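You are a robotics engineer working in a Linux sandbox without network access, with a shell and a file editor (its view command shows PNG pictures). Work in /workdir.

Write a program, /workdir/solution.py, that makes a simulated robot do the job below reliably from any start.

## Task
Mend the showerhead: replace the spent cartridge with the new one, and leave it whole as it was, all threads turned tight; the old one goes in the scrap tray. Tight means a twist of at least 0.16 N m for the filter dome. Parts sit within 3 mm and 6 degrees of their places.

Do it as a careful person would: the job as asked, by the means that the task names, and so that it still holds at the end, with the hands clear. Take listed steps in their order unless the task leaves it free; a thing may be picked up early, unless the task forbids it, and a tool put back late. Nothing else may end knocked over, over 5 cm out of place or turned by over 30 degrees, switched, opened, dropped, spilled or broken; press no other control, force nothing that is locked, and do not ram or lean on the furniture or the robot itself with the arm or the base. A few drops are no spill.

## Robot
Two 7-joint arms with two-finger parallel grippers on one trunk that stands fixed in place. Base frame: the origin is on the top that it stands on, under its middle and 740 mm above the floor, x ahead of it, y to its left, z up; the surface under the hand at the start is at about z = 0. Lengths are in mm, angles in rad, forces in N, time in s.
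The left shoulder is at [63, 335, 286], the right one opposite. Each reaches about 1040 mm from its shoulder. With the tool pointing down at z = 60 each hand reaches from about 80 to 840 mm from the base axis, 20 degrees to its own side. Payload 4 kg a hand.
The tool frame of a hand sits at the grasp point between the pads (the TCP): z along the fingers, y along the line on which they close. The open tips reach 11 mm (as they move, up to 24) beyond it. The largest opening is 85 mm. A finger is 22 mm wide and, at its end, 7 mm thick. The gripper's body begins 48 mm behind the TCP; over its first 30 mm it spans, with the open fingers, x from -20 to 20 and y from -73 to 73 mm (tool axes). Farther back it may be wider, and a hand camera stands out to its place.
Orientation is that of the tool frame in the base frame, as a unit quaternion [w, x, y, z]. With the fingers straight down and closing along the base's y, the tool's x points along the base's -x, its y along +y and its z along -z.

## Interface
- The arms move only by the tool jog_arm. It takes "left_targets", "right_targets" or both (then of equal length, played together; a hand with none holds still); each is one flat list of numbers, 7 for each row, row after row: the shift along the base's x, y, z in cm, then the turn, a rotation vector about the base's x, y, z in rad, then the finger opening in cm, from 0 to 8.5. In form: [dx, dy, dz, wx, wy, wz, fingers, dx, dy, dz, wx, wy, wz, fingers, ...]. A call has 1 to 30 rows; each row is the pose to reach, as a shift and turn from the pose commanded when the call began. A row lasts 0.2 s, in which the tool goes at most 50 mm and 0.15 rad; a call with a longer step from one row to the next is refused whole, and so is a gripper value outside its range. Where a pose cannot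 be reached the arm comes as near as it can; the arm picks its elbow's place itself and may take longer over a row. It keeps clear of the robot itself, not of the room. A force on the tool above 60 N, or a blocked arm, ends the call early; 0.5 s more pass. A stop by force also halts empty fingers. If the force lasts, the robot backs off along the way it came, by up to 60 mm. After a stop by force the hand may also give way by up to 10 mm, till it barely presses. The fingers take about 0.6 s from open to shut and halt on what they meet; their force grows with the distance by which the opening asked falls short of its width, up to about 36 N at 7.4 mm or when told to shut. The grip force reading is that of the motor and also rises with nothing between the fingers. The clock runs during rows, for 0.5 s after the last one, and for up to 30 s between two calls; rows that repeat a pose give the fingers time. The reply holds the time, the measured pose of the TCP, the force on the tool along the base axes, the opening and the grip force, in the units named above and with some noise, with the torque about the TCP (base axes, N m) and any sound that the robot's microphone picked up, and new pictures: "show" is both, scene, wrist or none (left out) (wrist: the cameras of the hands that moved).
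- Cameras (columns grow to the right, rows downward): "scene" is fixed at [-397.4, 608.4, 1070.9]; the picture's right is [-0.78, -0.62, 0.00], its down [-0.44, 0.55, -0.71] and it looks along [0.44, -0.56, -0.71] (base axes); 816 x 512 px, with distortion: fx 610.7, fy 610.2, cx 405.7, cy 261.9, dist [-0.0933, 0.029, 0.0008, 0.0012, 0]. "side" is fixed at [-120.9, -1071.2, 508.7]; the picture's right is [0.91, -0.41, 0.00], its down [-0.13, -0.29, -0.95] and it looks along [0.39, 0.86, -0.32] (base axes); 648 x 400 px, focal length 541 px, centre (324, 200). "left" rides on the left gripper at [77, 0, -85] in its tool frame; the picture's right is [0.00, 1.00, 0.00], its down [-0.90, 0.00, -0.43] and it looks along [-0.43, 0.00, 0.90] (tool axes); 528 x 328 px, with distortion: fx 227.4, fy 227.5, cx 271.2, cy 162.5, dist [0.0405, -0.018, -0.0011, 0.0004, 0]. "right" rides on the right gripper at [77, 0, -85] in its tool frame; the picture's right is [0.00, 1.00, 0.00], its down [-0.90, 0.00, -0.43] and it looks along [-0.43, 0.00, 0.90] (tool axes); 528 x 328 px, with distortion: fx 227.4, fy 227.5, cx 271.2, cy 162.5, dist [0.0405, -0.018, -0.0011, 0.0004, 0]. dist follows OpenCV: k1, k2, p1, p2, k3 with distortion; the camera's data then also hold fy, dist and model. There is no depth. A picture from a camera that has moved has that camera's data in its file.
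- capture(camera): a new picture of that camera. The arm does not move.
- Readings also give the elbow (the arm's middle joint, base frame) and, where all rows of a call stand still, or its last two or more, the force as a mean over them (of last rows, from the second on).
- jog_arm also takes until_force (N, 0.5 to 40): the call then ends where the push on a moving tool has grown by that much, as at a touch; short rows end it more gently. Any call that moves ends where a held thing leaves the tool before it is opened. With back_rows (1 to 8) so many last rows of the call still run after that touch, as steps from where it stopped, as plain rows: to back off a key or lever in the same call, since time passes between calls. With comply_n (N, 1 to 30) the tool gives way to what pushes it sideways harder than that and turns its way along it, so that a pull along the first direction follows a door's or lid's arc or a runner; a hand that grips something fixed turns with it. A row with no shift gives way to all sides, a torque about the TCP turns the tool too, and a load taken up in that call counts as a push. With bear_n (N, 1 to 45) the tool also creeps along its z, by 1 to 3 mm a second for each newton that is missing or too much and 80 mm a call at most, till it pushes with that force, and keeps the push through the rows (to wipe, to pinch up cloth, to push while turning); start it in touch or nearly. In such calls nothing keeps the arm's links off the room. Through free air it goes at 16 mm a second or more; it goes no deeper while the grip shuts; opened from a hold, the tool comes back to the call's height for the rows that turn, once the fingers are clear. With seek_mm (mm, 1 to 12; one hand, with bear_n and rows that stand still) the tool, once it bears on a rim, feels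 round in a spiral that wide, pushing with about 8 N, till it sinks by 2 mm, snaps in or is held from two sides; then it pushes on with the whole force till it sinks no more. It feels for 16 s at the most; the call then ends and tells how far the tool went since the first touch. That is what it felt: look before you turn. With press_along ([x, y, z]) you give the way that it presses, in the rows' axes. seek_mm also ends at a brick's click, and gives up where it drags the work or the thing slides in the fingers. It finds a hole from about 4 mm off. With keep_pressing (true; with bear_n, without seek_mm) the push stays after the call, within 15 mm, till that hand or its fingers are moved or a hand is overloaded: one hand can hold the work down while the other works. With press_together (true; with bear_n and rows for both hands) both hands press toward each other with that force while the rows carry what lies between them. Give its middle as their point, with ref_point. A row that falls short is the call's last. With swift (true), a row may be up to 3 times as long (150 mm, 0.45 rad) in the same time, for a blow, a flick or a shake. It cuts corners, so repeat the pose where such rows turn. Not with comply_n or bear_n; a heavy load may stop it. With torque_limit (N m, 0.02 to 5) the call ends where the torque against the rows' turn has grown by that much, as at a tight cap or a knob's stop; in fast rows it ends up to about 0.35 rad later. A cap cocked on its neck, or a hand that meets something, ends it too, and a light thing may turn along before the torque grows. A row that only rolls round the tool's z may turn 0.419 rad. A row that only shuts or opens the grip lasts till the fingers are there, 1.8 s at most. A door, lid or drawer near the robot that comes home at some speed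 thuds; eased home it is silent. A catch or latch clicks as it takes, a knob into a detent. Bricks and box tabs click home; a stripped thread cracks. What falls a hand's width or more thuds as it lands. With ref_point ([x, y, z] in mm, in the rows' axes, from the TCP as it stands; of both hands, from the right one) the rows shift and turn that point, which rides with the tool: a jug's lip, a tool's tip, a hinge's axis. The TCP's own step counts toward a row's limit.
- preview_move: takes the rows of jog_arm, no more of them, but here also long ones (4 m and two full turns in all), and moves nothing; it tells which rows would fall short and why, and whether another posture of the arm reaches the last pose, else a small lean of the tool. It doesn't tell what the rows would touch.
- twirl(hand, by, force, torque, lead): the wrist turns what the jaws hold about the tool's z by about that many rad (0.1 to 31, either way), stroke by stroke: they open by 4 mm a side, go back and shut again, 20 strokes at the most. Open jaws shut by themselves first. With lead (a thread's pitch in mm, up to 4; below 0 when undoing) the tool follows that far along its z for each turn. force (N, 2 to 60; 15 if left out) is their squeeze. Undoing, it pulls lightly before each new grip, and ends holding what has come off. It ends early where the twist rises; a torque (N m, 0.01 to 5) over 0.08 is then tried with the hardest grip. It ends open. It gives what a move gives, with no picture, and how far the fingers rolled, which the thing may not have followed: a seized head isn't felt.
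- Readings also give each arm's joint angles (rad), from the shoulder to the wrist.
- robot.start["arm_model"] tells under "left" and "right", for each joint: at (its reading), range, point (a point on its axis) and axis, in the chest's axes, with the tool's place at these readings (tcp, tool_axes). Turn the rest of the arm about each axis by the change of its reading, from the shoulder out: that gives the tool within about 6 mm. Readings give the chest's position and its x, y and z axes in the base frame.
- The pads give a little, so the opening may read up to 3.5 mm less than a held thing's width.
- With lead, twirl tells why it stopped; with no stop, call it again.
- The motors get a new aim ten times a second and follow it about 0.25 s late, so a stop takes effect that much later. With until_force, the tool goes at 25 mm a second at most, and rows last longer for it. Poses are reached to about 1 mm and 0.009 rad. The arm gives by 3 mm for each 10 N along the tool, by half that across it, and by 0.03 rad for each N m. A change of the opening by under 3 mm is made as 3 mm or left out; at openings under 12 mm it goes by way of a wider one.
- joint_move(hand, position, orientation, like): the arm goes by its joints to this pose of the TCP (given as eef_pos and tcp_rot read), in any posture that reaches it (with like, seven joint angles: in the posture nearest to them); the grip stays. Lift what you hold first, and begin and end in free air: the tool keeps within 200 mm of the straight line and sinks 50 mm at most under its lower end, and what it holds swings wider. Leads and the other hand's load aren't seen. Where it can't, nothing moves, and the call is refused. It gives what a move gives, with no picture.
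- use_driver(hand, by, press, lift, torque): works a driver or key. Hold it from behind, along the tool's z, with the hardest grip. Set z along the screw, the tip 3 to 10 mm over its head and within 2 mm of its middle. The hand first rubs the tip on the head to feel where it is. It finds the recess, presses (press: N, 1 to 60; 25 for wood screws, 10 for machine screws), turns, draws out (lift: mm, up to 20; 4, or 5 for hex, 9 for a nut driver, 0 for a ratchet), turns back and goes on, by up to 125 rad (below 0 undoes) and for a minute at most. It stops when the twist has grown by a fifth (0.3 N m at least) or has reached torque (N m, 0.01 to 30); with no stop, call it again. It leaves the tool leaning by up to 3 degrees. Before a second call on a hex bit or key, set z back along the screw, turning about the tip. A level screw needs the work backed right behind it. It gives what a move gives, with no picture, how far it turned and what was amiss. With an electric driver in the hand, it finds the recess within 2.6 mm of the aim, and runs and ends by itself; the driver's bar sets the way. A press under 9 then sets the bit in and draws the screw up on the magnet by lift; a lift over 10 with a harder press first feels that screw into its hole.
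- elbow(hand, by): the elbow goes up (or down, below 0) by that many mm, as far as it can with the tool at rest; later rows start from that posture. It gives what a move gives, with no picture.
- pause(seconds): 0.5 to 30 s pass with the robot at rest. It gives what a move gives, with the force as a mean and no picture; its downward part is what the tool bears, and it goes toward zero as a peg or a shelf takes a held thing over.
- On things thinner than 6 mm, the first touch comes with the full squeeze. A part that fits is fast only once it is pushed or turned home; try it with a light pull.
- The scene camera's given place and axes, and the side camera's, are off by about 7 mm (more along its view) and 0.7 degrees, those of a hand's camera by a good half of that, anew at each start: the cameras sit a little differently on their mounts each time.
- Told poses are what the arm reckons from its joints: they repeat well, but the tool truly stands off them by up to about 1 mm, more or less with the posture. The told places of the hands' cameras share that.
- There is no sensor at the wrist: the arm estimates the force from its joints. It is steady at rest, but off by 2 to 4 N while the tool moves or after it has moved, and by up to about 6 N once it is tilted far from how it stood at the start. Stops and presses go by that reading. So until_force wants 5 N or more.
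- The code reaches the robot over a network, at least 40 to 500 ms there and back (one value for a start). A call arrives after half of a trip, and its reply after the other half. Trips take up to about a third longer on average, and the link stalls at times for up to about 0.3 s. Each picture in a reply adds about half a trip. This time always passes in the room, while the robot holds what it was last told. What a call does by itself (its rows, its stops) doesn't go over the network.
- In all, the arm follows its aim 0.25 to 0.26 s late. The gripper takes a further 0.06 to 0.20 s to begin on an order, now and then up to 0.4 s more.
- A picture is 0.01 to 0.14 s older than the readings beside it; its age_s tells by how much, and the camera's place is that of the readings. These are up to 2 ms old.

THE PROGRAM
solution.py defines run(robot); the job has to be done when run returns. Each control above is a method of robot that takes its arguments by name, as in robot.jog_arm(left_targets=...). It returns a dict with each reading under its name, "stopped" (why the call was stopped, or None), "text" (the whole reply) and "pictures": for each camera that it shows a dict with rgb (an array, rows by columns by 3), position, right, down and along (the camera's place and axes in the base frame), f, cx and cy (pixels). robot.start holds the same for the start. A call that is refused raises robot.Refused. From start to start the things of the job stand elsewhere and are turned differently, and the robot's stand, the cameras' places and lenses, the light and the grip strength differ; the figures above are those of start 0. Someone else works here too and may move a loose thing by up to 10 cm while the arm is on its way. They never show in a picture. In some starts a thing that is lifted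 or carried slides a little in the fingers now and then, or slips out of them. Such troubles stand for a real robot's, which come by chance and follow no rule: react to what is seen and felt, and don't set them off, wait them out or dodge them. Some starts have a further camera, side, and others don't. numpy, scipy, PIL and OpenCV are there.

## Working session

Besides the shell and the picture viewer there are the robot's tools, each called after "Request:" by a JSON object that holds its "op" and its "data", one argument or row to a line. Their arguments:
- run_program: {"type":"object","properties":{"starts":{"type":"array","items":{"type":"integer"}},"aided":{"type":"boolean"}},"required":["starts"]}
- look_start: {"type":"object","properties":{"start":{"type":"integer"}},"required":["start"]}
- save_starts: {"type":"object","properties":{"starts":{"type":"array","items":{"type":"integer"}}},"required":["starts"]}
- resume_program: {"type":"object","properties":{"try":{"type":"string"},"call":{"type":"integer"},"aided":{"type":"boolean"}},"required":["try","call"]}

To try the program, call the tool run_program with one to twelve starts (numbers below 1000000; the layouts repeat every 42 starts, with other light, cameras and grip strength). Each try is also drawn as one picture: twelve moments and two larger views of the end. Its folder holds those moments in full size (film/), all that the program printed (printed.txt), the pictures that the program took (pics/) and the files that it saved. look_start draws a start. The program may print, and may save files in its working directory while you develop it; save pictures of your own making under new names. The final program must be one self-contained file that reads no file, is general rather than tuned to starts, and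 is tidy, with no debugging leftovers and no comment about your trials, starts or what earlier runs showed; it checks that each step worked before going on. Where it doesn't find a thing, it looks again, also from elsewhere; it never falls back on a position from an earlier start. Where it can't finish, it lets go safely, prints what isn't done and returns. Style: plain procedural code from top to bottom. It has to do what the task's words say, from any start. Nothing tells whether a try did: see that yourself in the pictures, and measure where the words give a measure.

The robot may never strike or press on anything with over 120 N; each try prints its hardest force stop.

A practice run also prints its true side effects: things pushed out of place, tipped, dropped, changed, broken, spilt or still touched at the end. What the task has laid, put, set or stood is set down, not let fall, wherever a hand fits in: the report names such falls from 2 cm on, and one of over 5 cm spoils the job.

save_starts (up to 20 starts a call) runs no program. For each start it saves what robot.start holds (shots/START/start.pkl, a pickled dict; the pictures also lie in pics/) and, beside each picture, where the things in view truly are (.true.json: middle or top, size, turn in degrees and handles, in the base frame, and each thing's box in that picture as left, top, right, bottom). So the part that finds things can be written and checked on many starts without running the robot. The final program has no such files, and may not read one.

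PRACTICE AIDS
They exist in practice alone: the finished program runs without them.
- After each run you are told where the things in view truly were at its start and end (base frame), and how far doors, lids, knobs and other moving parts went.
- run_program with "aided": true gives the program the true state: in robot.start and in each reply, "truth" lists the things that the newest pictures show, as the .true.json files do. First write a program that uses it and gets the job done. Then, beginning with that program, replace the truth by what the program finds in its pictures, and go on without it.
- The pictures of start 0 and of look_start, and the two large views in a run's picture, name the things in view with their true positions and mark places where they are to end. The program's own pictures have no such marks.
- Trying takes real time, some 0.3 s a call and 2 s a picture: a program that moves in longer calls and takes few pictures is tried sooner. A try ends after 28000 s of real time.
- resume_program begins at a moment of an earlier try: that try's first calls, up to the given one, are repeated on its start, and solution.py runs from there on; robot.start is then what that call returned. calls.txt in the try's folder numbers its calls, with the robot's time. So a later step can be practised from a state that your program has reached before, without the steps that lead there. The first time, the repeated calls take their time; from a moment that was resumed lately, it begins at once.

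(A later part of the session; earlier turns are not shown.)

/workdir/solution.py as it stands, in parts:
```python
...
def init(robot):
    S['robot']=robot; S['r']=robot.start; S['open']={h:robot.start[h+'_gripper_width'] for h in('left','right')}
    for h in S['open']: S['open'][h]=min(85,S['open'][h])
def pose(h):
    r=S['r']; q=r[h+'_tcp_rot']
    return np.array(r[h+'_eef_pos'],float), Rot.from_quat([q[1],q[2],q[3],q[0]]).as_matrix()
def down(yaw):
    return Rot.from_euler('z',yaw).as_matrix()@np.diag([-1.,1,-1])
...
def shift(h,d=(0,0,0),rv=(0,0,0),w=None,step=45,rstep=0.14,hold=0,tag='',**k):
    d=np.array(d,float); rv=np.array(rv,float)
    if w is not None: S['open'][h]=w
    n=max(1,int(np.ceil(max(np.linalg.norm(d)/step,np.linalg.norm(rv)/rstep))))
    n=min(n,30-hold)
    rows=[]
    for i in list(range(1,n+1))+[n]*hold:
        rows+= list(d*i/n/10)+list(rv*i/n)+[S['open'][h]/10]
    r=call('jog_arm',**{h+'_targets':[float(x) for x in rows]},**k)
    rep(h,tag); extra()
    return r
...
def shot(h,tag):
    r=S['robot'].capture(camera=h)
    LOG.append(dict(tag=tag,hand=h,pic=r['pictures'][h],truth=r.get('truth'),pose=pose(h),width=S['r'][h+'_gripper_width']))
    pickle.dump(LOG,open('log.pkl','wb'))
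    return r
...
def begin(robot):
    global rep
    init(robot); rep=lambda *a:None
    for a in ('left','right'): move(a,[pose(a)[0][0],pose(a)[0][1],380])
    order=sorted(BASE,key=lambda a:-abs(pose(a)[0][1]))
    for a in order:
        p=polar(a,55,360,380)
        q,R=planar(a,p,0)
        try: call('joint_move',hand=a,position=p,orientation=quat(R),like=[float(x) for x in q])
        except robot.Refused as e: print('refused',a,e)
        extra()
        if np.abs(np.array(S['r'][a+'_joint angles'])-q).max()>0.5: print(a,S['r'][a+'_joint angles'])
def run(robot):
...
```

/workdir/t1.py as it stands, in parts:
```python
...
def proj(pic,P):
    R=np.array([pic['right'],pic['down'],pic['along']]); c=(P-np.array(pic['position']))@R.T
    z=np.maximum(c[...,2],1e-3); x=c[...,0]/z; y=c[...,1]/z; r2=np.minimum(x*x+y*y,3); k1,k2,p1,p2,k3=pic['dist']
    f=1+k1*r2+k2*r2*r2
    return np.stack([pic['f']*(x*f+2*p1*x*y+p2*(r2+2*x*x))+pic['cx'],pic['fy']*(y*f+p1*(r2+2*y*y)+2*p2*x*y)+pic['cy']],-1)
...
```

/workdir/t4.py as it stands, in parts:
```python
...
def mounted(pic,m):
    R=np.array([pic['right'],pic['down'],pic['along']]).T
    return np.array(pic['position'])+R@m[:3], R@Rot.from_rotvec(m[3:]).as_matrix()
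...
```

View /workdir/v/a.png

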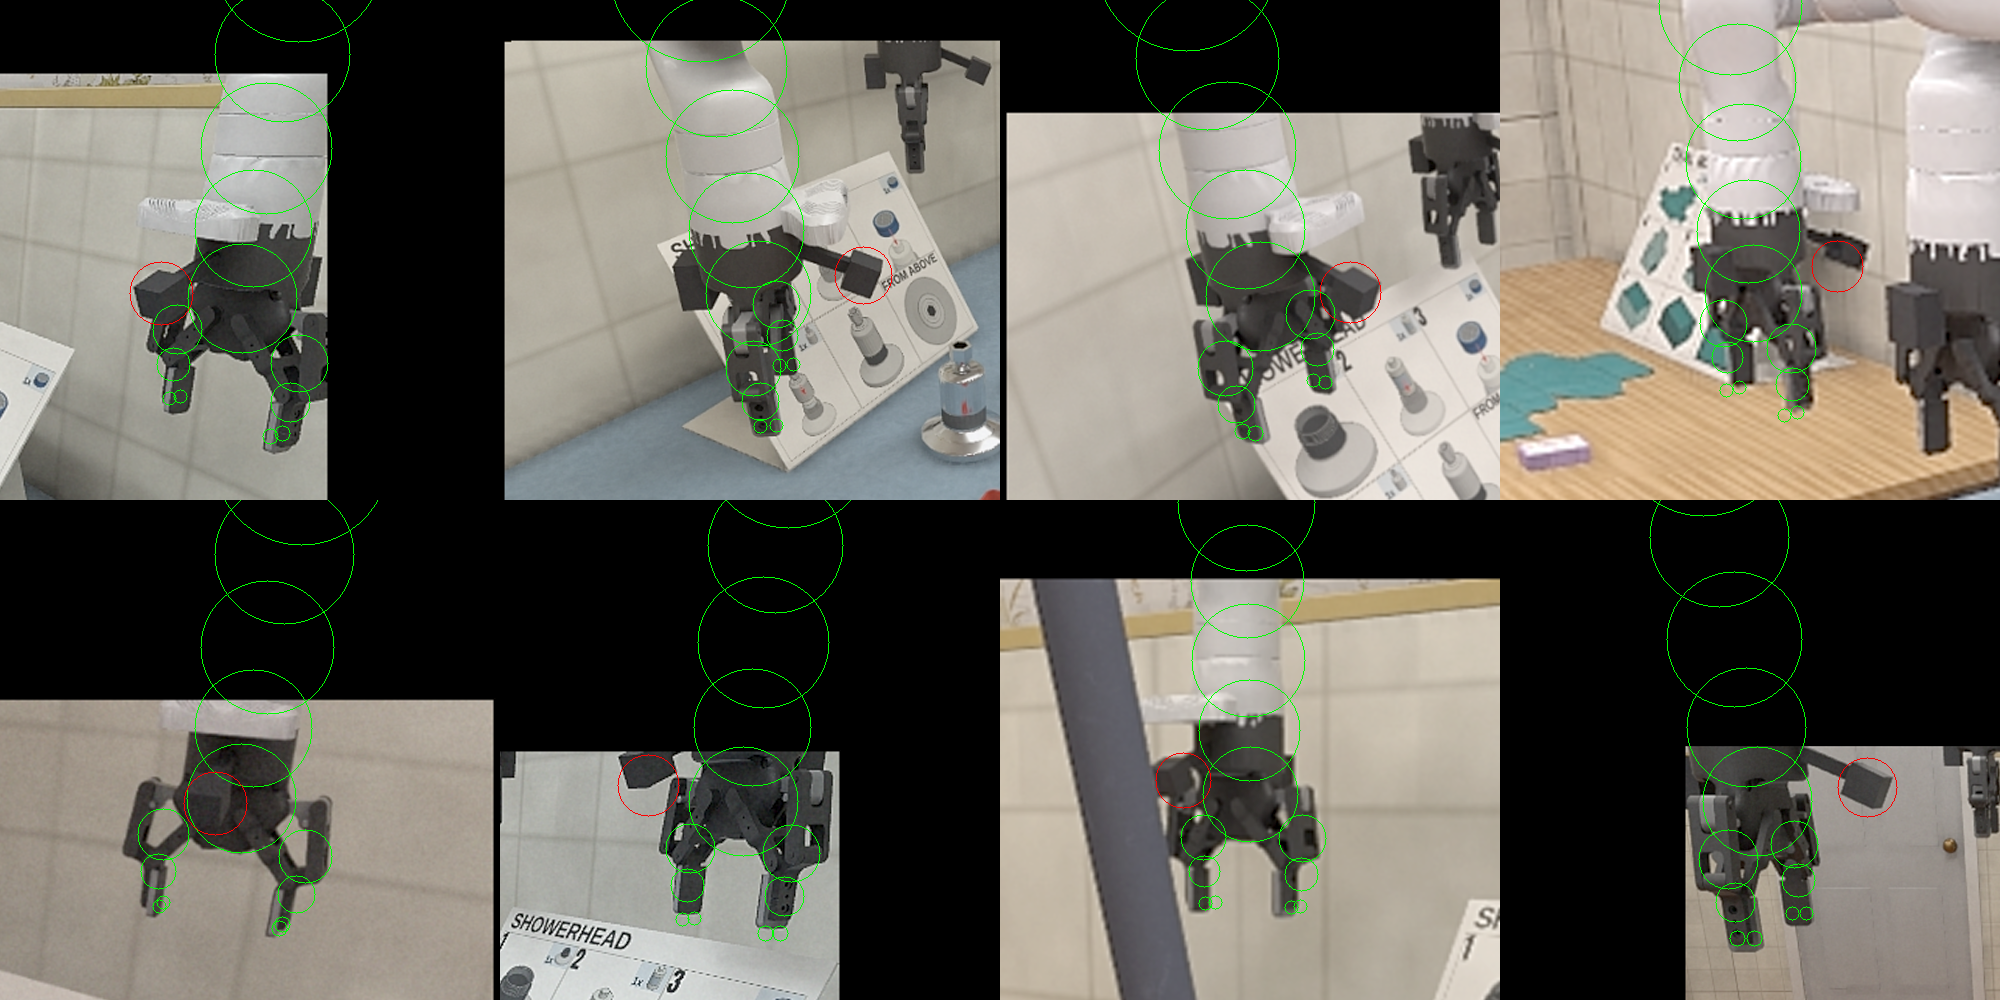

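```bash
cd /workdir && rm v/a.png; python3 -c "
import pickle,numpy as np,cv2
from t1 import proj
from t4 import *
rows=[]
for s in (46,52):
    L=[l for l in pickle.load(open(f'runs/019_start{s}/log.pkl','rb')) if l['tag']=='body']
    c=[t for t in L[0]['truth'] if t['name']=='showerhead body'][0]['centre']
    row=[]
    for l in L:
        im=l['pic']['rgb'].copy(); a=np.linspace(0,6.28,30)
        for r,z in ((55,9),(8.4,135)):
            for u in proj(l['pic'],np.c_[c[0]+r*np.cos(a),c[1]+r*np.sin(a),0*a+z]): im[int(round(u[1])),int(round(u[0]))]=(255,0,0)
        row.append(cv2.resize(im[40:240,130:410],None,fx=2,fy=2,interpolation=cv2.INTER_NEAREST)); print(s,l['hand'],l['pic']['age_s'],l['pic']['rgb'][20,20])
    rows.append(np.hstack(row))
cv2.imwrite('v/a.png',np.vstack(rows)[...,::-1])
"
```

```text
46 left 0.029 [187 185 180]
46 left 0.029 [110 132 150]
46 left 0.035 [107 129 149]
52 left 0.104 [255 245 229]
52 left 0.132 [134 143 153]
52 left 0.116 [159 173 189]
```

View /workdir/v/a.png

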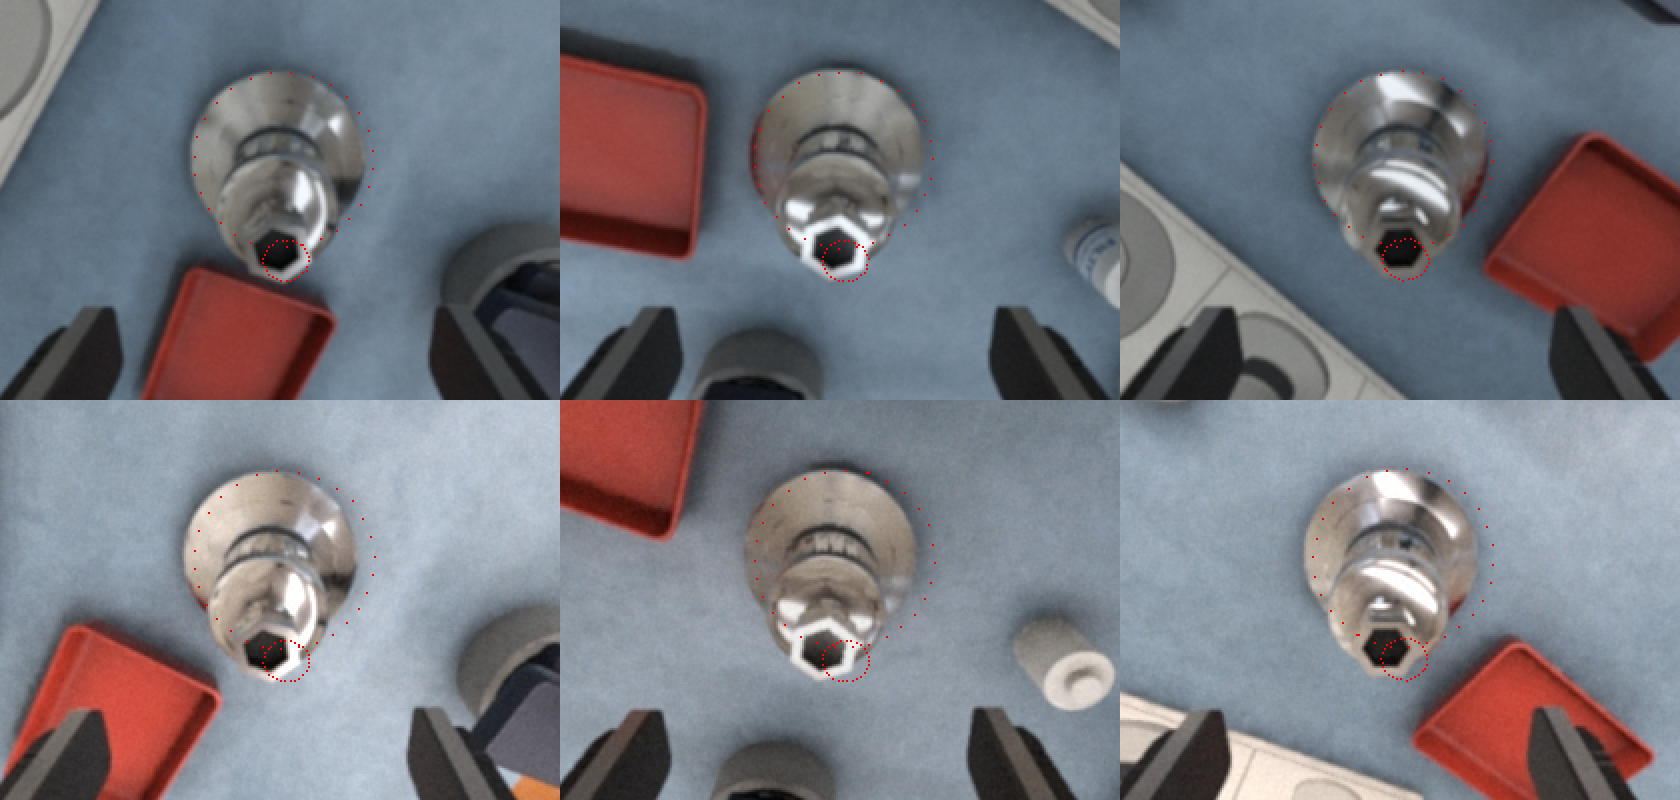

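```bash
cd /workdir
python3 -c "
import pickle,numpy as np,cv2
from t1 import proj
from t4 import *
M={42:[1.67,1.01,-1.53,0.1,0.27,0.05],43:[1.96,1.69,3.15,.08,.12,.03],45:[-2.35,2.75,-1.41,.65,-.13,0],51:[1.74,.63,-2.54,.14,-.03,0]}
rows=[]
for s,m in M.items():
    m=np.array(m,float); m[3:]=np.radians(m[3:])
    l=[l for l in pickle.load(open(f'runs/019_start{s}/log.pkl','rb')) if l['tag']=='body'][1]
    p,R=mounted(l['pic'],m); pic=dict(l['pic'],position=p,right=R[:,0],down=R[:,1],along=R[:,2]); tp,tR=l['pose']
    k=4; im=cv2.resize(pic['rgb'],None,fx=k,fy=k,interpolation=cv2.INTER_CUBIC); im=(255*(im/255.)**0.7).astype(np.uint8)
    for sg in (-1,1):
        C=np.array([[x,sg*y,z] for x in(-11,11) for y in (42.5,49.5) for z in (-27,11)]); uv=proj(pic,C@tR.T+tp)*k+(k-1)/2
        for i in range(8):
            for b in (1,2,4):
                if not i&b: cv2.line(im,tuple(uv[i].round().astype(int).tolist()),tuple(uv[i|b].round().astype(int).tolist()),(255,255,0),1)
    rows.append(np.hstack([im[740:1312,300:800],im[740:1312,1370:1870]])); print(l['width'])
cv2.imwrite('v/a.png',np.vstack([np.hstack(rows[:2]),np.hstack(rows[2:])])[...,::-1])
"
```

```text
85.1
85.2
85.2
85.2
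```

View /workdir/v/a.png

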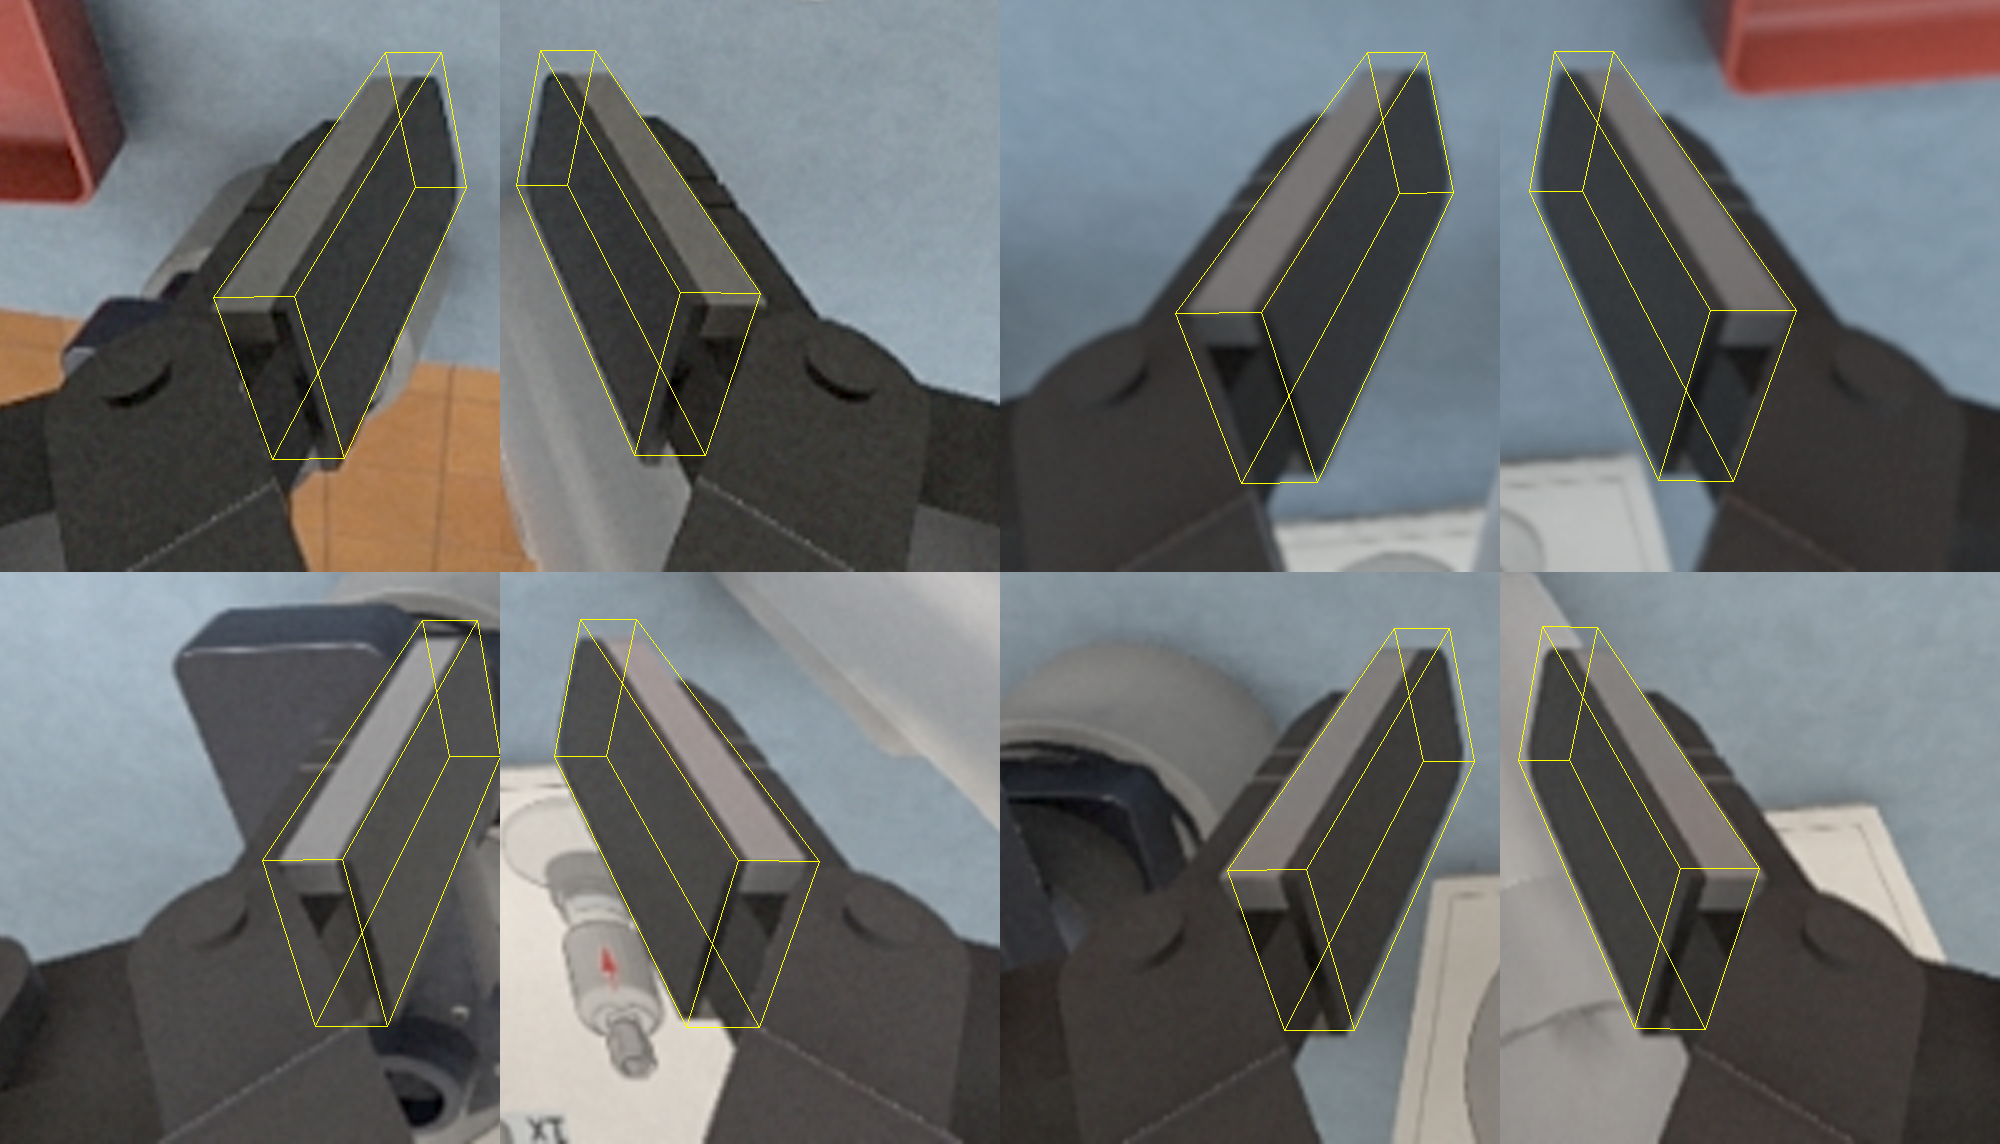

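```bash
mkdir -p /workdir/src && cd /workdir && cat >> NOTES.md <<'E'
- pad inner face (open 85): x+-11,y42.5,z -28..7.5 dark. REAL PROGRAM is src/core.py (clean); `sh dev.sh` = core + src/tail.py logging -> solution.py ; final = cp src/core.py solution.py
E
cat > src/core.py <<'E'
"""Mend the showerhead: swap its spent filter cartridge for the new one.

Lengths are in mm and angles in rad, in the robot's base frame.
A hand's "stance" is (x, y, z, heading, lean): where its TCP is, which way its camera
stands out, and how far its wrist leans that way. The jaws always close along a level line.
A thing's "place" is (x, y, z, heading, tilt): where its middle is, and which way and
how far its axis is tipped.
"""
from types import SimpleNamespace

import cv2
import numpy as np
from scipy import ndimage
from scipy.optimize import least_squares
from scipy.spatial.transform import Rotation

HANDS = ('left', 'right')
UP = np.array([0.0, 0.0, 1.0, 0.0, 0.0])
QUARTER = np.pi / 2
HEADINGS = np.arange(-np.pi, np.pi, np.pi / 12)

UPPER_ARM, FOREARM, WRIST = 421, 314, 309
PALM = 48                # the palm lies so far behind the TCP
WIDE = 85                # the largest opening
HIGH = 360               # a TCP height that clears everything on the table
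TALL = 290               # the height assumed for anything unknown on the table
MAST = [(0, 0, 0, 0, 54, 100), (-85, 0, 52, 0, 36, 112), (0, 0, -200, 0, 26, np.inf)]

THREAD_TURN = 15.8       # from the start of the dome's thread to its seat
THREAD_RISE = 5.0
PRESS = 16               # N on the dome, so that the table holds the body against the twist
TIGHT = 0.32             # N m; twice what the job asks for
TRAY_FLOOR = 4

CELL = 5                 # the table is mapped in cells of this size
GROUND = np.stack(np.meshgrid(np.arange(-400.0, 800, CELL), np.arange(-950.0, 950, CELL),
                              [0.0], indexing='ij'), -1)[:, :, 0]


def circle(radius, z, count=24):
    angles = np.arange(count) * 2 * np.pi / count
    return np.c_[radius * np.cos(angles), radius * np.sin(angles), np.full(count, z)]


def drum(radius, low, high):
    return np.r_[circle(radius, low), circle(radius, high)]


def box(xs, ys, zs):
    return np.array([(x, y, z) for x in xs for y in ys for z in zs], float)


# Heights count from each thing's foot. "pieces" are convex and listed from below, each with
# whether it shows the thing's colour (upright chrome walls only mirror the table). "ring" is a
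# crisp circle (radius, height), "seat" the foot's height in the showerhead, "entry" the height
# at which the foot starts to engage, and "pinch" where the pads take hold.
CARTRIDGE = dict(radius=20.5, height=66, seat=28, entry=62, pinch=44, ring=(20.5, 56),
                 pieces=[(drum(20.5, 0, 56), 1), (drum(9, 56, 66), 1)])
THINGS = {
    'body': SimpleNamespace(colour='chrome', radius=55, height=62, ring=(55, 9),
                            pieces=[(drum(55, 0, 9), 0), (circle(55, 9), 1), (drum(28, 30, 62), 0)]),
    'tray': SimpleNamespace(colour='red', radius=62, height=30, ring=None,
                            pieces=[(np.r_[box((-75, 75), (-55, 55), (30,)),
                                           box((-68, 68), (-48, 48), (0,))], 1)]),
    'new': SimpleNamespace(colour='white', **CARTRIDGE),
    'spent': SimpleNamespace(colour='brown', **CARTRIDGE),
    'cap': SimpleNamespace(colour='blue', radius=20.5, height=14, seat=84, entry=94, pinch=11,
                           ring=(17.5, 14), pieces=[(drum(20.5, 0, 14), 1), (circle(18, 14), 0)]),
    'dome': SimpleNamespace(colour='chrome', radius=28, height=83, seat=52 + THREAD_RISE, entry=98,
                            pinch=26, ring=(8.4, 83),
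                            pieces=[(drum(28, 0, 44), 0), (circle(27, 45), 1),
                                    (drum(14, 56, 83), 0), (circle(13, 83), 1)]),
}

now = SimpleNamespace()  # the newest readings, and all that is known of the table


class Mishap(Exception):
    """A step went wrong and may be tried again."""


class Impasse(Exception):
    """The job cannot be finished."""


# ---------------------------------------------------------------- geometry

def tipped(heading, tilt):
    """Rotation matrices that tip z by `tilt` toward `heading`."""
    ch, sh, ct, st = np.cos(heading), np.sin(heading), np.cos(tilt), np.sin(tilt)
    return np.stack([np.stack([ch * ct, -sh, ch * st], -1),
                     np.stack([sh * ct, ch, sh * st], -1),
                     np.stack([-st, 0 * st, ct], -1)], -2)


def attitude(stances):
    """The tool's axes, as columns, in each stance."""
    return tipped(stances[..., 3], stances[..., 4]) * [1, -1, -1]


def wrapped(angle):
    return (angle + np.pi) % (2 * np.pi) - np.pi


def apart(one, other):
    """The level distance between places or stances."""
    return np.linalg.norm(np.asarray(one)[..., :2] - np.asarray(other)[..., :2], axis=-1)


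def subdivide(corners, step, turn):
    """Evenly spaced stances along a line through the given ones."""
    corners = np.array(corners, float)
    moves = np.diff(corners, axis=0)
    rows = np.maximum(np.linalg.norm(moves[:, :3], axis=1) / step, np.hypot(*moves[:, 3:].T) / turn)
    marks = np.r_[0, np.cumsum(rows + 1e-9)]
    along = np.linspace(0, marks[-1], int(np.ceil(marks[-1])) + 1)
    return np.column_stack([np.interp(along, marks, column) for column in corners.T])


def climb(score, start, steps):
    """Pattern search for the highest score; returns it and where it is."""
    best, value = start, score(start)
    for scale in (1, 0.5, 0.25, 0.125):
        for _ in range(12):
            trials = [best + sign * scale * step for step in steps for sign in (1, -1)]
            values = [score(trial) for trial in trials]
            if max(values) <= value:
                break
            best, value = trials[np.argmax(values)], max(values)
    return value, best


def points_of(name, place, points):
    """Points given in a thing's own frame, in the base frame."""
    return (points - [0, 0, THINGS[name].height / 2]) @ tipped(place[3], place[4]).T + place[:3]


def half_height(name, tilt):
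    thing = THINGS[name]
    return thing.height / 2 * abs(np.cos(tilt)) + thing.radius * abs(np.sin(tilt))


def resting(name, xy, floor=0, heading=0, tilt=0):
    return np.array([xy[0], xy[1], floor + half_height(name, tilt), heading, tilt], float)


def seated(name):
    return resting(name, now.places['body'], THINGS[name].seat)


def place_of(name):
    return seated(name) if name in now.stack else now.places[name]


def top_of(name):
    place = place_of(name)
    return place[2] + half_height(name, place[4])


def in_tray(xy):
    tray = now.places['tray']
    local = (np.r_[xy[:2], 0] - tray[:3]) @ tipped(tray[3], 0.0)
    return abs(local[0]) < 70 and abs(local[1]) < 50


def standing_about():
    """The things whose places are known, other than the one in the hand."""
    return [name for name in now.places
            if name not in now.lost and not (now.held and now.held.name == name)]


# ---------------------------------------------------------------- moving the arms

def act(control, **arguments):
    """Call one of the robot's controls, keep its readings and notice a part that got away."""
    try:
        now.reading = getattr(now.robot, control)(**arguments)
    except now.robot.Refused as refusal:
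        raise Mishap(f'{control} was refused: {refusal}') from refusal
    held = now.held
    if held and ('left the tool' in (now.reading['stopped'] or '')
                 or width(held.hand) < 2 * THINGS[held.name].radius - 5):
        now.places[held.name] = resting(held.name, held_place())
        now.lost.add(held.name)
        now.held = None
        raise Mishap(f'the {held.name} slipped out of the fingers')
    return now.reading['stopped']


def width(hand):
    return now.reading[hand + '_gripper_width']


def tool_pose(hand):
    w, x, y, z = now.reading[hand + '_tcp_rot']
    return np.array(now.reading[hand + '_eef_pos'], float), Rotation.from_quat([x, y, z, w]).as_matrix()


def side(hand):
    return 1 if hand == 'left' else -1


def azimuth(hand, points):
    offset = np.asarray(points)[..., :2] - now.shoulder[hand][:2]
    return np.arctan2(offset[..., 1], offset[..., 0])


def stance_of(hand):
    """The measured stance, its heading counted so that the last joint's stop is never passed."""
    position, axes = tool_pose(hand)
    near = azimuth(hand, position - WRIST * axes[:, 2]) - side(hand) * now.reading[hand + '_joint angles'][6]
    heading = near + wrapped(np.arctan2(axes[0, 1], -axes[1, 1]) - near)
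    return np.r_[position, heading, np.arctan2(-axes[2, 0], -axes[2, 2])]


def held_place():
    """Where the middle of the held part is."""
    position, axes = tool_pose(now.held.hand)
    return position + axes @ now.held.middle


def rows_to(hand, stances):
    position, axes = tool_pose(hand)
    turns = Rotation.from_matrix(attitude(stances) @ axes.T).as_rotvec()
    rows = np.c_[(stances[:, :3] - position) / 10, turns, np.full(len(stances), now.opening[hand] / 10)]
    return {hand + '_targets': rows.ravel().tolist()}


def stand_still(hand, rows, **options):
    return act('jog_arm', **{hand + '_targets': [0, 0, 0, 0, 0, 0, now.opening[hand] / 10] * rows}, **options)


def set_fingers(hand, opening):
    now.opening[hand] = float(min(opening, WIDE))
    stand_still(hand, 3)


def glide(hand, corners, step=35, touch=None):
    """Move through the given stances. With `touch` (N), tell whether a touch ended the move."""
    path = subdivide([stance_of(hand), *corners], step, 0.13)[1:]
    for first in range(0, len(path), 20):
        part = path[first:first + 20]
        stopped = act('jog_arm', **rows_to(hand, part), **({'until_force': touch} if touch else {}))
        if stopped and touch:
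            return True
        miss = np.abs(stance_of(hand) - part[-1])
        if stopped or miss[:3].max() > 8 or miss[3:].max() > 0.1:
            raise Mishap(f'the {hand} arm fell short: {stopped or "out of reach"}')
    return False


def posture(hand, stances):
    """Elbow-up joint angles for each stance, and how strained they are (inf: out of reach)."""
    axes = attitude(stances)
    wrist = stances[:, :3] - WRIST * axes[:, :, 2] - now.shoulder[hand]
    span, bearing = np.linalg.norm(wrist, axis=1), np.arctan2(wrist[:, 1], wrist[:, 0])
    elbow = np.arccos(np.clip((span ** 2 - UPPER_ARM ** 2 - FOREARM ** 2) / (2 * UPPER_ARM * FOREARM), -1, 1))
    pitch = np.arccos(wrist[:, 2] / span) - np.arctan2(FOREARM * np.sin(elbow), UPPER_ARM + FOREARM * np.cos(elbow))
    local = tipped(bearing, pitch + elbow).transpose(0, 2, 1) @ axes
    swivel = np.arctan2(local[:, 1, 2], local[:, 0, 2])
    bend = np.arccos(np.clip(local[:, 2, 2], -1, 1))
    roll = np.arctan2(-local[:, 2, 1], local[:, 2, 0])
    sign = side(hand)
    joints = np.c_[-sign * bearing, pitch, 0 * span, elbow, sign * swivel, bend, sign * roll]
    fits = ((span > 238) & (span < 730) & (pitch > -0.3) & (bend > 0.12) & (bend < 2.0)
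            & (abs(swivel) < 2.0) & (abs(roll) < 2.7) & (abs(bearing) < 2.3))
    strain = ((roll / 2.5) ** 2 + (swivel / 1.2) ** 2 + 3 * stances[:, 4] ** 2
              + 2 * np.exp((238 - span) / 30) + 2 * np.exp((span - 730) / 40))
    return joints, np.where(fits, strain, np.inf)


def straighten(hand, stance):
    """Go by the joints to a stance close by, with the elbow up over the arm's line."""
    x, y, z, w = Rotation.from_matrix(attitude(stance)).as_quat().tolist()
    if act('joint_move', hand=hand, position=stance[:3].tolist(), orientation=[w, x, y, z],
           like=posture(hand, stance[None])[0][0].tolist()):
        raise Mishap(f'the {hand} arm was stopped while it turned its elbow up')


# ---------------------------------------------------------------- seeing

def ramp(values, low, high):
    return np.clip((values - low) / (high - low), 0, 1)


def tones(rgb):
    """Red against blue, green against both, and lightness, all as logarithms."""
    red, green, blue = np.log(cv2.GaussianBlur(rgb.astype(np.float32), (0, 0), 0.7) + 8).transpose(2, 0, 1)
    return np.dstack([red - blue, green - (red + blue) / 2, (red + green + blue) / 3])


def table_tone(pictures):
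    """The table is the bluest large surface that a camera sees."""
    pixels = np.concatenate([tones(picture['rgb'])[:190].reshape(-1, 3) for picture in pictures])
    pixels = pixels[pixels[:, 2] > np.median(pixels[:, 2]) - 0.5]
    return np.median(pixels[abs(pixels[:, 0] - np.percentile(pixels[:, 0], 12)) < 0.07], axis=0)


def camera_of(picture, mount):
    """A picture's camera, shifted and turned by the error of its mount."""
    axes = np.array([picture['right'], picture['down'], picture['along']]).T
    return SimpleNamespace(
        position=picture['position'] + axes @ mount[:3], axes=axes @ Rotation.from_rotvec(mount[3:]).as_matrix(),
        matrix=np.array([[picture['f'], 0, picture['cx']], [0, picture.get('fy', picture['f']), picture['cy']],
                         [0, 0, 1]]),
        dist=np.array(picture.get('dist', [0] * 5), float))


def project(camera, points):
    local = (points - camera.position) @ camera.axes
    x, y = np.moveaxis(local[..., :2] / np.maximum(local[..., 2:], 1), -1, 0)
    k1, k2, p1, p2, k3 = camera.dist
    r2 = np.minimum(x * x + y * y, 3)
    radial = 1 + r2 * (k1 + r2 * (k2 + r2 * k3)) + 2 * (p1 * np.clip(y, -2, 2) + p2 * np.clip(x, -2, 2))
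    bent = np.stack([x * radial + p2 * r2, y * radial + p1 * r2], -1)
    return bent * camera.matrix.diagonal()[:2] + camera.matrix[:2, 2]


def back_project(camera, pixels, z):
    """Where the rays through some pixels come down to the height z."""
    flat = cv2.undistortPoints(pixels.reshape(-1, 1, 2).astype(float), camera.matrix, camera.dist)[:, 0]
    rays = np.c_[flat, np.ones(len(flat))] @ camera.axes.T
    return (camera.position + rays * ((z - camera.position[2]) / rays[:, 2:]))[:, :2]


def sample(image, pixels):
    return ndimage.map_coordinates(image.astype(np.float32), [pixels[..., 1], pixels[..., 0]], order=1)


def fill(canvas, pixels, value):
    """Paint the convex hull of some pixels."""
    corners = np.round(np.clip(pixels, -3000, 3000) * 16).astype(np.int32)
    cv2.fillConvexPoly(canvas, cv2.convexHull(corners), value, cv2.LINE_8, 4)


def disc(radius):
    return cv2.getStructuringElement(cv2.MORPH_ELLIPSE, (2 * radius + 1,) * 2)


def fingertip(opening):
    """How far the tips reach beyond the TCP."""
    return min(11 + (WIDE - opening) / 4, 24)


def snapshot(hand):
    picture = now.robot.capture(camera=hand)['pictures'][hand]
    return SimpleNamespace(hand=hand, picture=picture, tool=tool_pose(hand), opening=width(hand))


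def develop(view):
    """Add a snapshot's camera, its colour classes and the pixels that the hand leaves clear."""
    view.camera = camera_of(view.picture, now.mount[view.hand])
    position, axes = view.tool
    half, tip = view.opening / 2, fingertip(view.opening) - 3
    blocks = [block * [1, sign, 1] for sign in (1, -1)
              for block in (box((-11, 11), (half, half + 10), (tip - 38, tip)),
                            box((-19, 19), (half + 3, 72), (-62, tip - 36)))]
    hidden = np.zeros(view.picture['rgb'].shape[:2], np.uint8)
    for block in blocks + ([now.held.rims] if now.held else []):
        fill(hidden, project(view.camera, position + block @ axes.T), 1)
    view.clear = cv2.dilate(hidden, disc(4)) == 0

    tone = tones(view.picture['rgb']) - now.tone[view.hand]
    alike = view.clear & (abs(tone[..., 0]) < 0.07) & (abs(tone[..., 1]) < 0.035) & (tone[..., 2] > -0.7)
    drift = np.median(tone[alike], axis=0) if alike.sum() > 3000 else np.zeros(3)
    warm, green, light = (tone - drift).transpose(2, 0, 1)
    neutral, vivid = ramp(warm, 0.06, 0.18) * ramp(-warm, -0.75, -0.55), ramp(warm, 0.6, 0.85)
    view.colour = {'chrome': np.maximum(neutral, ramp(-light, 0.6, 0.9) * (1 - vivid) * ramp(warm, -0.2, -0.1)),
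                   'white': neutral * ramp(light, -0.6, -0.35),
                   'blue': ramp(-warm, 0.2, 0.45),
                   'red': vivid * ramp(-green, 0.14, 0.24),
                   'brown': vivid * ramp(green, -0.14, -0.06)}
    view.table = view.clear & (abs(warm) < 0.11) & (green > -0.04) & (light > -0.8)
    view.beyond = view.clear & (warm > 0.7)
    view.darkness = -light
    rgb = view.picture['rgb'].astype(np.float32) + 8
    view.warmth = rgb[..., 0] - np.exp(now.tone[view.hand][0] + drift[0]) * rgb[..., 2]
    return view


def covered_by(view, names):
    """The pixels that these things, and what is stacked in the body, may take up."""
    canvas = np.zeros(view.clear.shape, np.uint8)
    for name in names:
        for piece, _ in THINGS[name].pieces:
            fill(canvas, project(view.camera, points_of(name, place_of(name), piece)), 1)
    return cv2.dilate(canvas, disc(2)) > 0


def agreement(view, name, place, usable):
    """How much more of its colour shows within a thing's outline than around it; -1 if out of sight."""
    thing = THINGS[name]
    outlines = [(project(view.camera, points_of(name, place, piece)), shows) for piece, shows in thing.pieces]
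    if name == 'body':
        outlines += [(project(view.camera, points_of(part, resting(part, place, THINGS[part].seat), piece)), 0)
                     for part in now.stack for piece, _ in THINGS[part].pieces]
    pixels = np.concatenate([outline for outline, _ in outlines])
    band = max(2, int(6 * view.camera.matrix[0, 0] / np.linalg.norm(place[:3] - view.camera.position)))
    low, high = pixels.min(0) - band, pixels.max(0) + band + 1
    (left, top), (right, bottom) = np.clip([low, high], 0, usable.shape[::-1]).astype(int)
    if (right - left) * (bottom - top) < 0.6 * np.prod(high - low):
        return -1
    inside, whole = np.zeros((2, bottom - top, right - left), np.uint8)
    for outline, shows in outlines:
        fill(inside, outline - (left, top), shows)
        fill(whole, outline - (left, top), 1)
    usable, colour = usable[top:bottom, left:right], view.colour[thing.colour][top:bottom, left:right]
    within, around = usable & (inside > 0), usable & (cv2.dilate(whole, disc(band)) > whole)
    if within.sum() < max(0.5 * inside.sum(), 12) or around.sum() < 12:
        return -1
    return float(colour[within].mean() - colour[around].mean())


def likely_spots(view, name, usable):
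    """A few spots on the table where a patch of a thing's colour and size shows."""
    thing = THINGS[name]
    height = {'body': 9, 'dome': 40}.get(name, thing.height / 2)
    pixels = project(view.camera, GROUND + [0, 0, height])
    colour = sample(view.colour[thing.colour] * usable, pixels)
    reach = round(thing.radius / CELL)
    core, wide = (cv2.filter2D(colour, -1, disc(r) / disc(r).sum()) for r in (reach, 2 * reach))
    response = (core - wide) * (ndimage.distance_transform_edt(~(sample(view.table, pixels) > 0.5)) < 2 * reach)
    peaks = np.argwhere((response == ndimage.maximum_filter(response, reach + 2)) & (response > 0.15))
    return [GROUND[tuple(peak)] for peak in sorted(peaks, key=lambda peak: -response[tuple(peak)])[:5]]


def ways_to_rest(name, xy):
    if name == 'body':
        return [resting(name, xy)]
    if name == 'tray':
        return [resting(name, xy, heading=heading) for heading in HEADINGS[:12]]
    floor = TRAY_FLOOR if 'tray' in now.places and in_tray(xy) else 0
    return [resting(name, xy, floor)] + [resting(name, xy, floor, heading, QUARTER) for heading in HEADINGS[::2]]


def ring_edge(view, name, place, reach):
    """Pixels on an upright thing's crisp circle, sought within `reach` of where it should be."""
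    radius, z = THINGS[name].ring
    offsets = np.arange(-reach, reach + 0.1, 0.25)
    spokes = np.stack([points_of(name, place, circle(radius + offset, z, 72)) for offset in offsets], 1)
    pixels = project(view.camera, spokes)
    profile = sample(view.darkness if name == 'dome' else view.warmth, pixels)
    fall = -ndimage.gaussian_filter(profile, (0.7, 3), (0, 1), mode=('wrap', 'nearest'))
    spoke, steepest = np.arange(72), fall.argmax(1)
    edge, strength = pixels[spoke, steepest], fall[spoke, steepest]
    return edge[(steepest > 0) & (steepest < len(offsets) - 1) & (sample(view.clear, edge) > 0.99)
                & (strength > max(0.3 * np.percentile(strength, 75), 1e-3))]


def ring_misses(camera, name, place, edge):
    radius, z = THINGS[name].ring
    return apart(back_project(camera, edge, place[2] - THINGS[name].height / 2 + z), place) - radius


def pinpoint(view, name, place):
    """An upright thing's place, fitted to its crisp circle; None if the circle isn't there."""
    for reach in (5, 2):
        edge = ring_edge(view, name, place, reach)
        if len(edge) < 24:
            return None
        fit = least_squares(lambda xy: ring_misses(view.camera, name, np.r_[xy, place[2:]], edge),
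                            place[:2], loss='cauchy', f_scale=0.6)
        place = np.r_[fit.x, place[2:]]
    return place if (abs(fit.fun) < 1.0).sum() >= 24 else None


def recognise(view, name, thorough):
    """Look for a thing in a view: (agreement, place), the agreement -1 if its place is out of sight."""
    others = [other for other in standing_about() + now.stack if other not in (name, 'tray')]
    usable = view.clear & ~covered_by(view, [o for o in others if name != 'body' or o not in now.stack])

    def score(place):
        return agreement(view, name, place, usable)

    def fitted(place):
        turnable = name == 'tray' or place[4] > 0
        return climb(score, place, np.diag([6, 6, 0, 0.25, 0])[[0, 1, 3] if turnable else [0, 1]])

    fits = []
    if name in standing_about():
        if score(now.places[name]) == -1:
            return -1, None
        fits.append(fitted(now.places[name]))
    if thorough or not fits or fits[0][0] < 0.6:
        guesses = [place for spot in likely_spots(view, name, usable) for place in ways_to_rest(name, spot)]
        guesses.sort(key=score, reverse=True)
        for tilt in (0, QUARTER):
            fits += [fitted(place) for place in [guess for guess in guesses if guess[4] == tilt][:3]]
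    return max(fits, key=lambda fit: fit[0], default=(0, None))


def chart(view):
    """Add the table top and the open floor that a view shows to the map."""
    pixels = project(view.camera, GROUND)
    near = apart(GROUND, view.camera.position) < 2 * view.camera.position[2]
    known = view.clear & covered_by(view, standing_about() + now.stack)
    now.table |= near & (sample(view.table, pixels) > 0.9)
    now.open |= near & (sample(view.table | view.beyond | known, pixels) > 0.9)

    robot = np.min([apart(GROUND, spot) for spot in [(0, 0), *now.shoulder.values()]], axis=0) < 85
    patches, _ = ndimage.label(ndimage.binary_opening(now.open | robot, disc(1)))
    free = ndimage.binary_closing(patches == np.bincount(patches[patches > 0]).argmax(), disc(4))
    room = np.zeros(free.shape, np.uint8)
    fill(room, np.argwhere(free | now.visited)[:, ::-1], 1)
    now.to_unknown = ndimage.distance_transform_edt(free) * CELL - 8
    now.to_wall = ndimage.distance_transform_edt(room) * CELL - 8
    now.to_edge = ndimage.distance_transform_edt(ndimage.binary_closing(now.table & free, disc(2))) * CELL


def on_map(field, points):
    cells = np.round((points[..., :2] - GROUND[0, 0, :2]) / CELL).astype(int)
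    return field[tuple(np.moveaxis(np.clip(cells, 0, np.array(field.shape) - 1), -1, 0))]


def observe(hand, wanted=None):
    """Take a picture and bring the places of the things in it up to date; `view.seen` names them."""
    view = develop(snapshot(hand))
    view.seen = set()
    for name in list(now.places):
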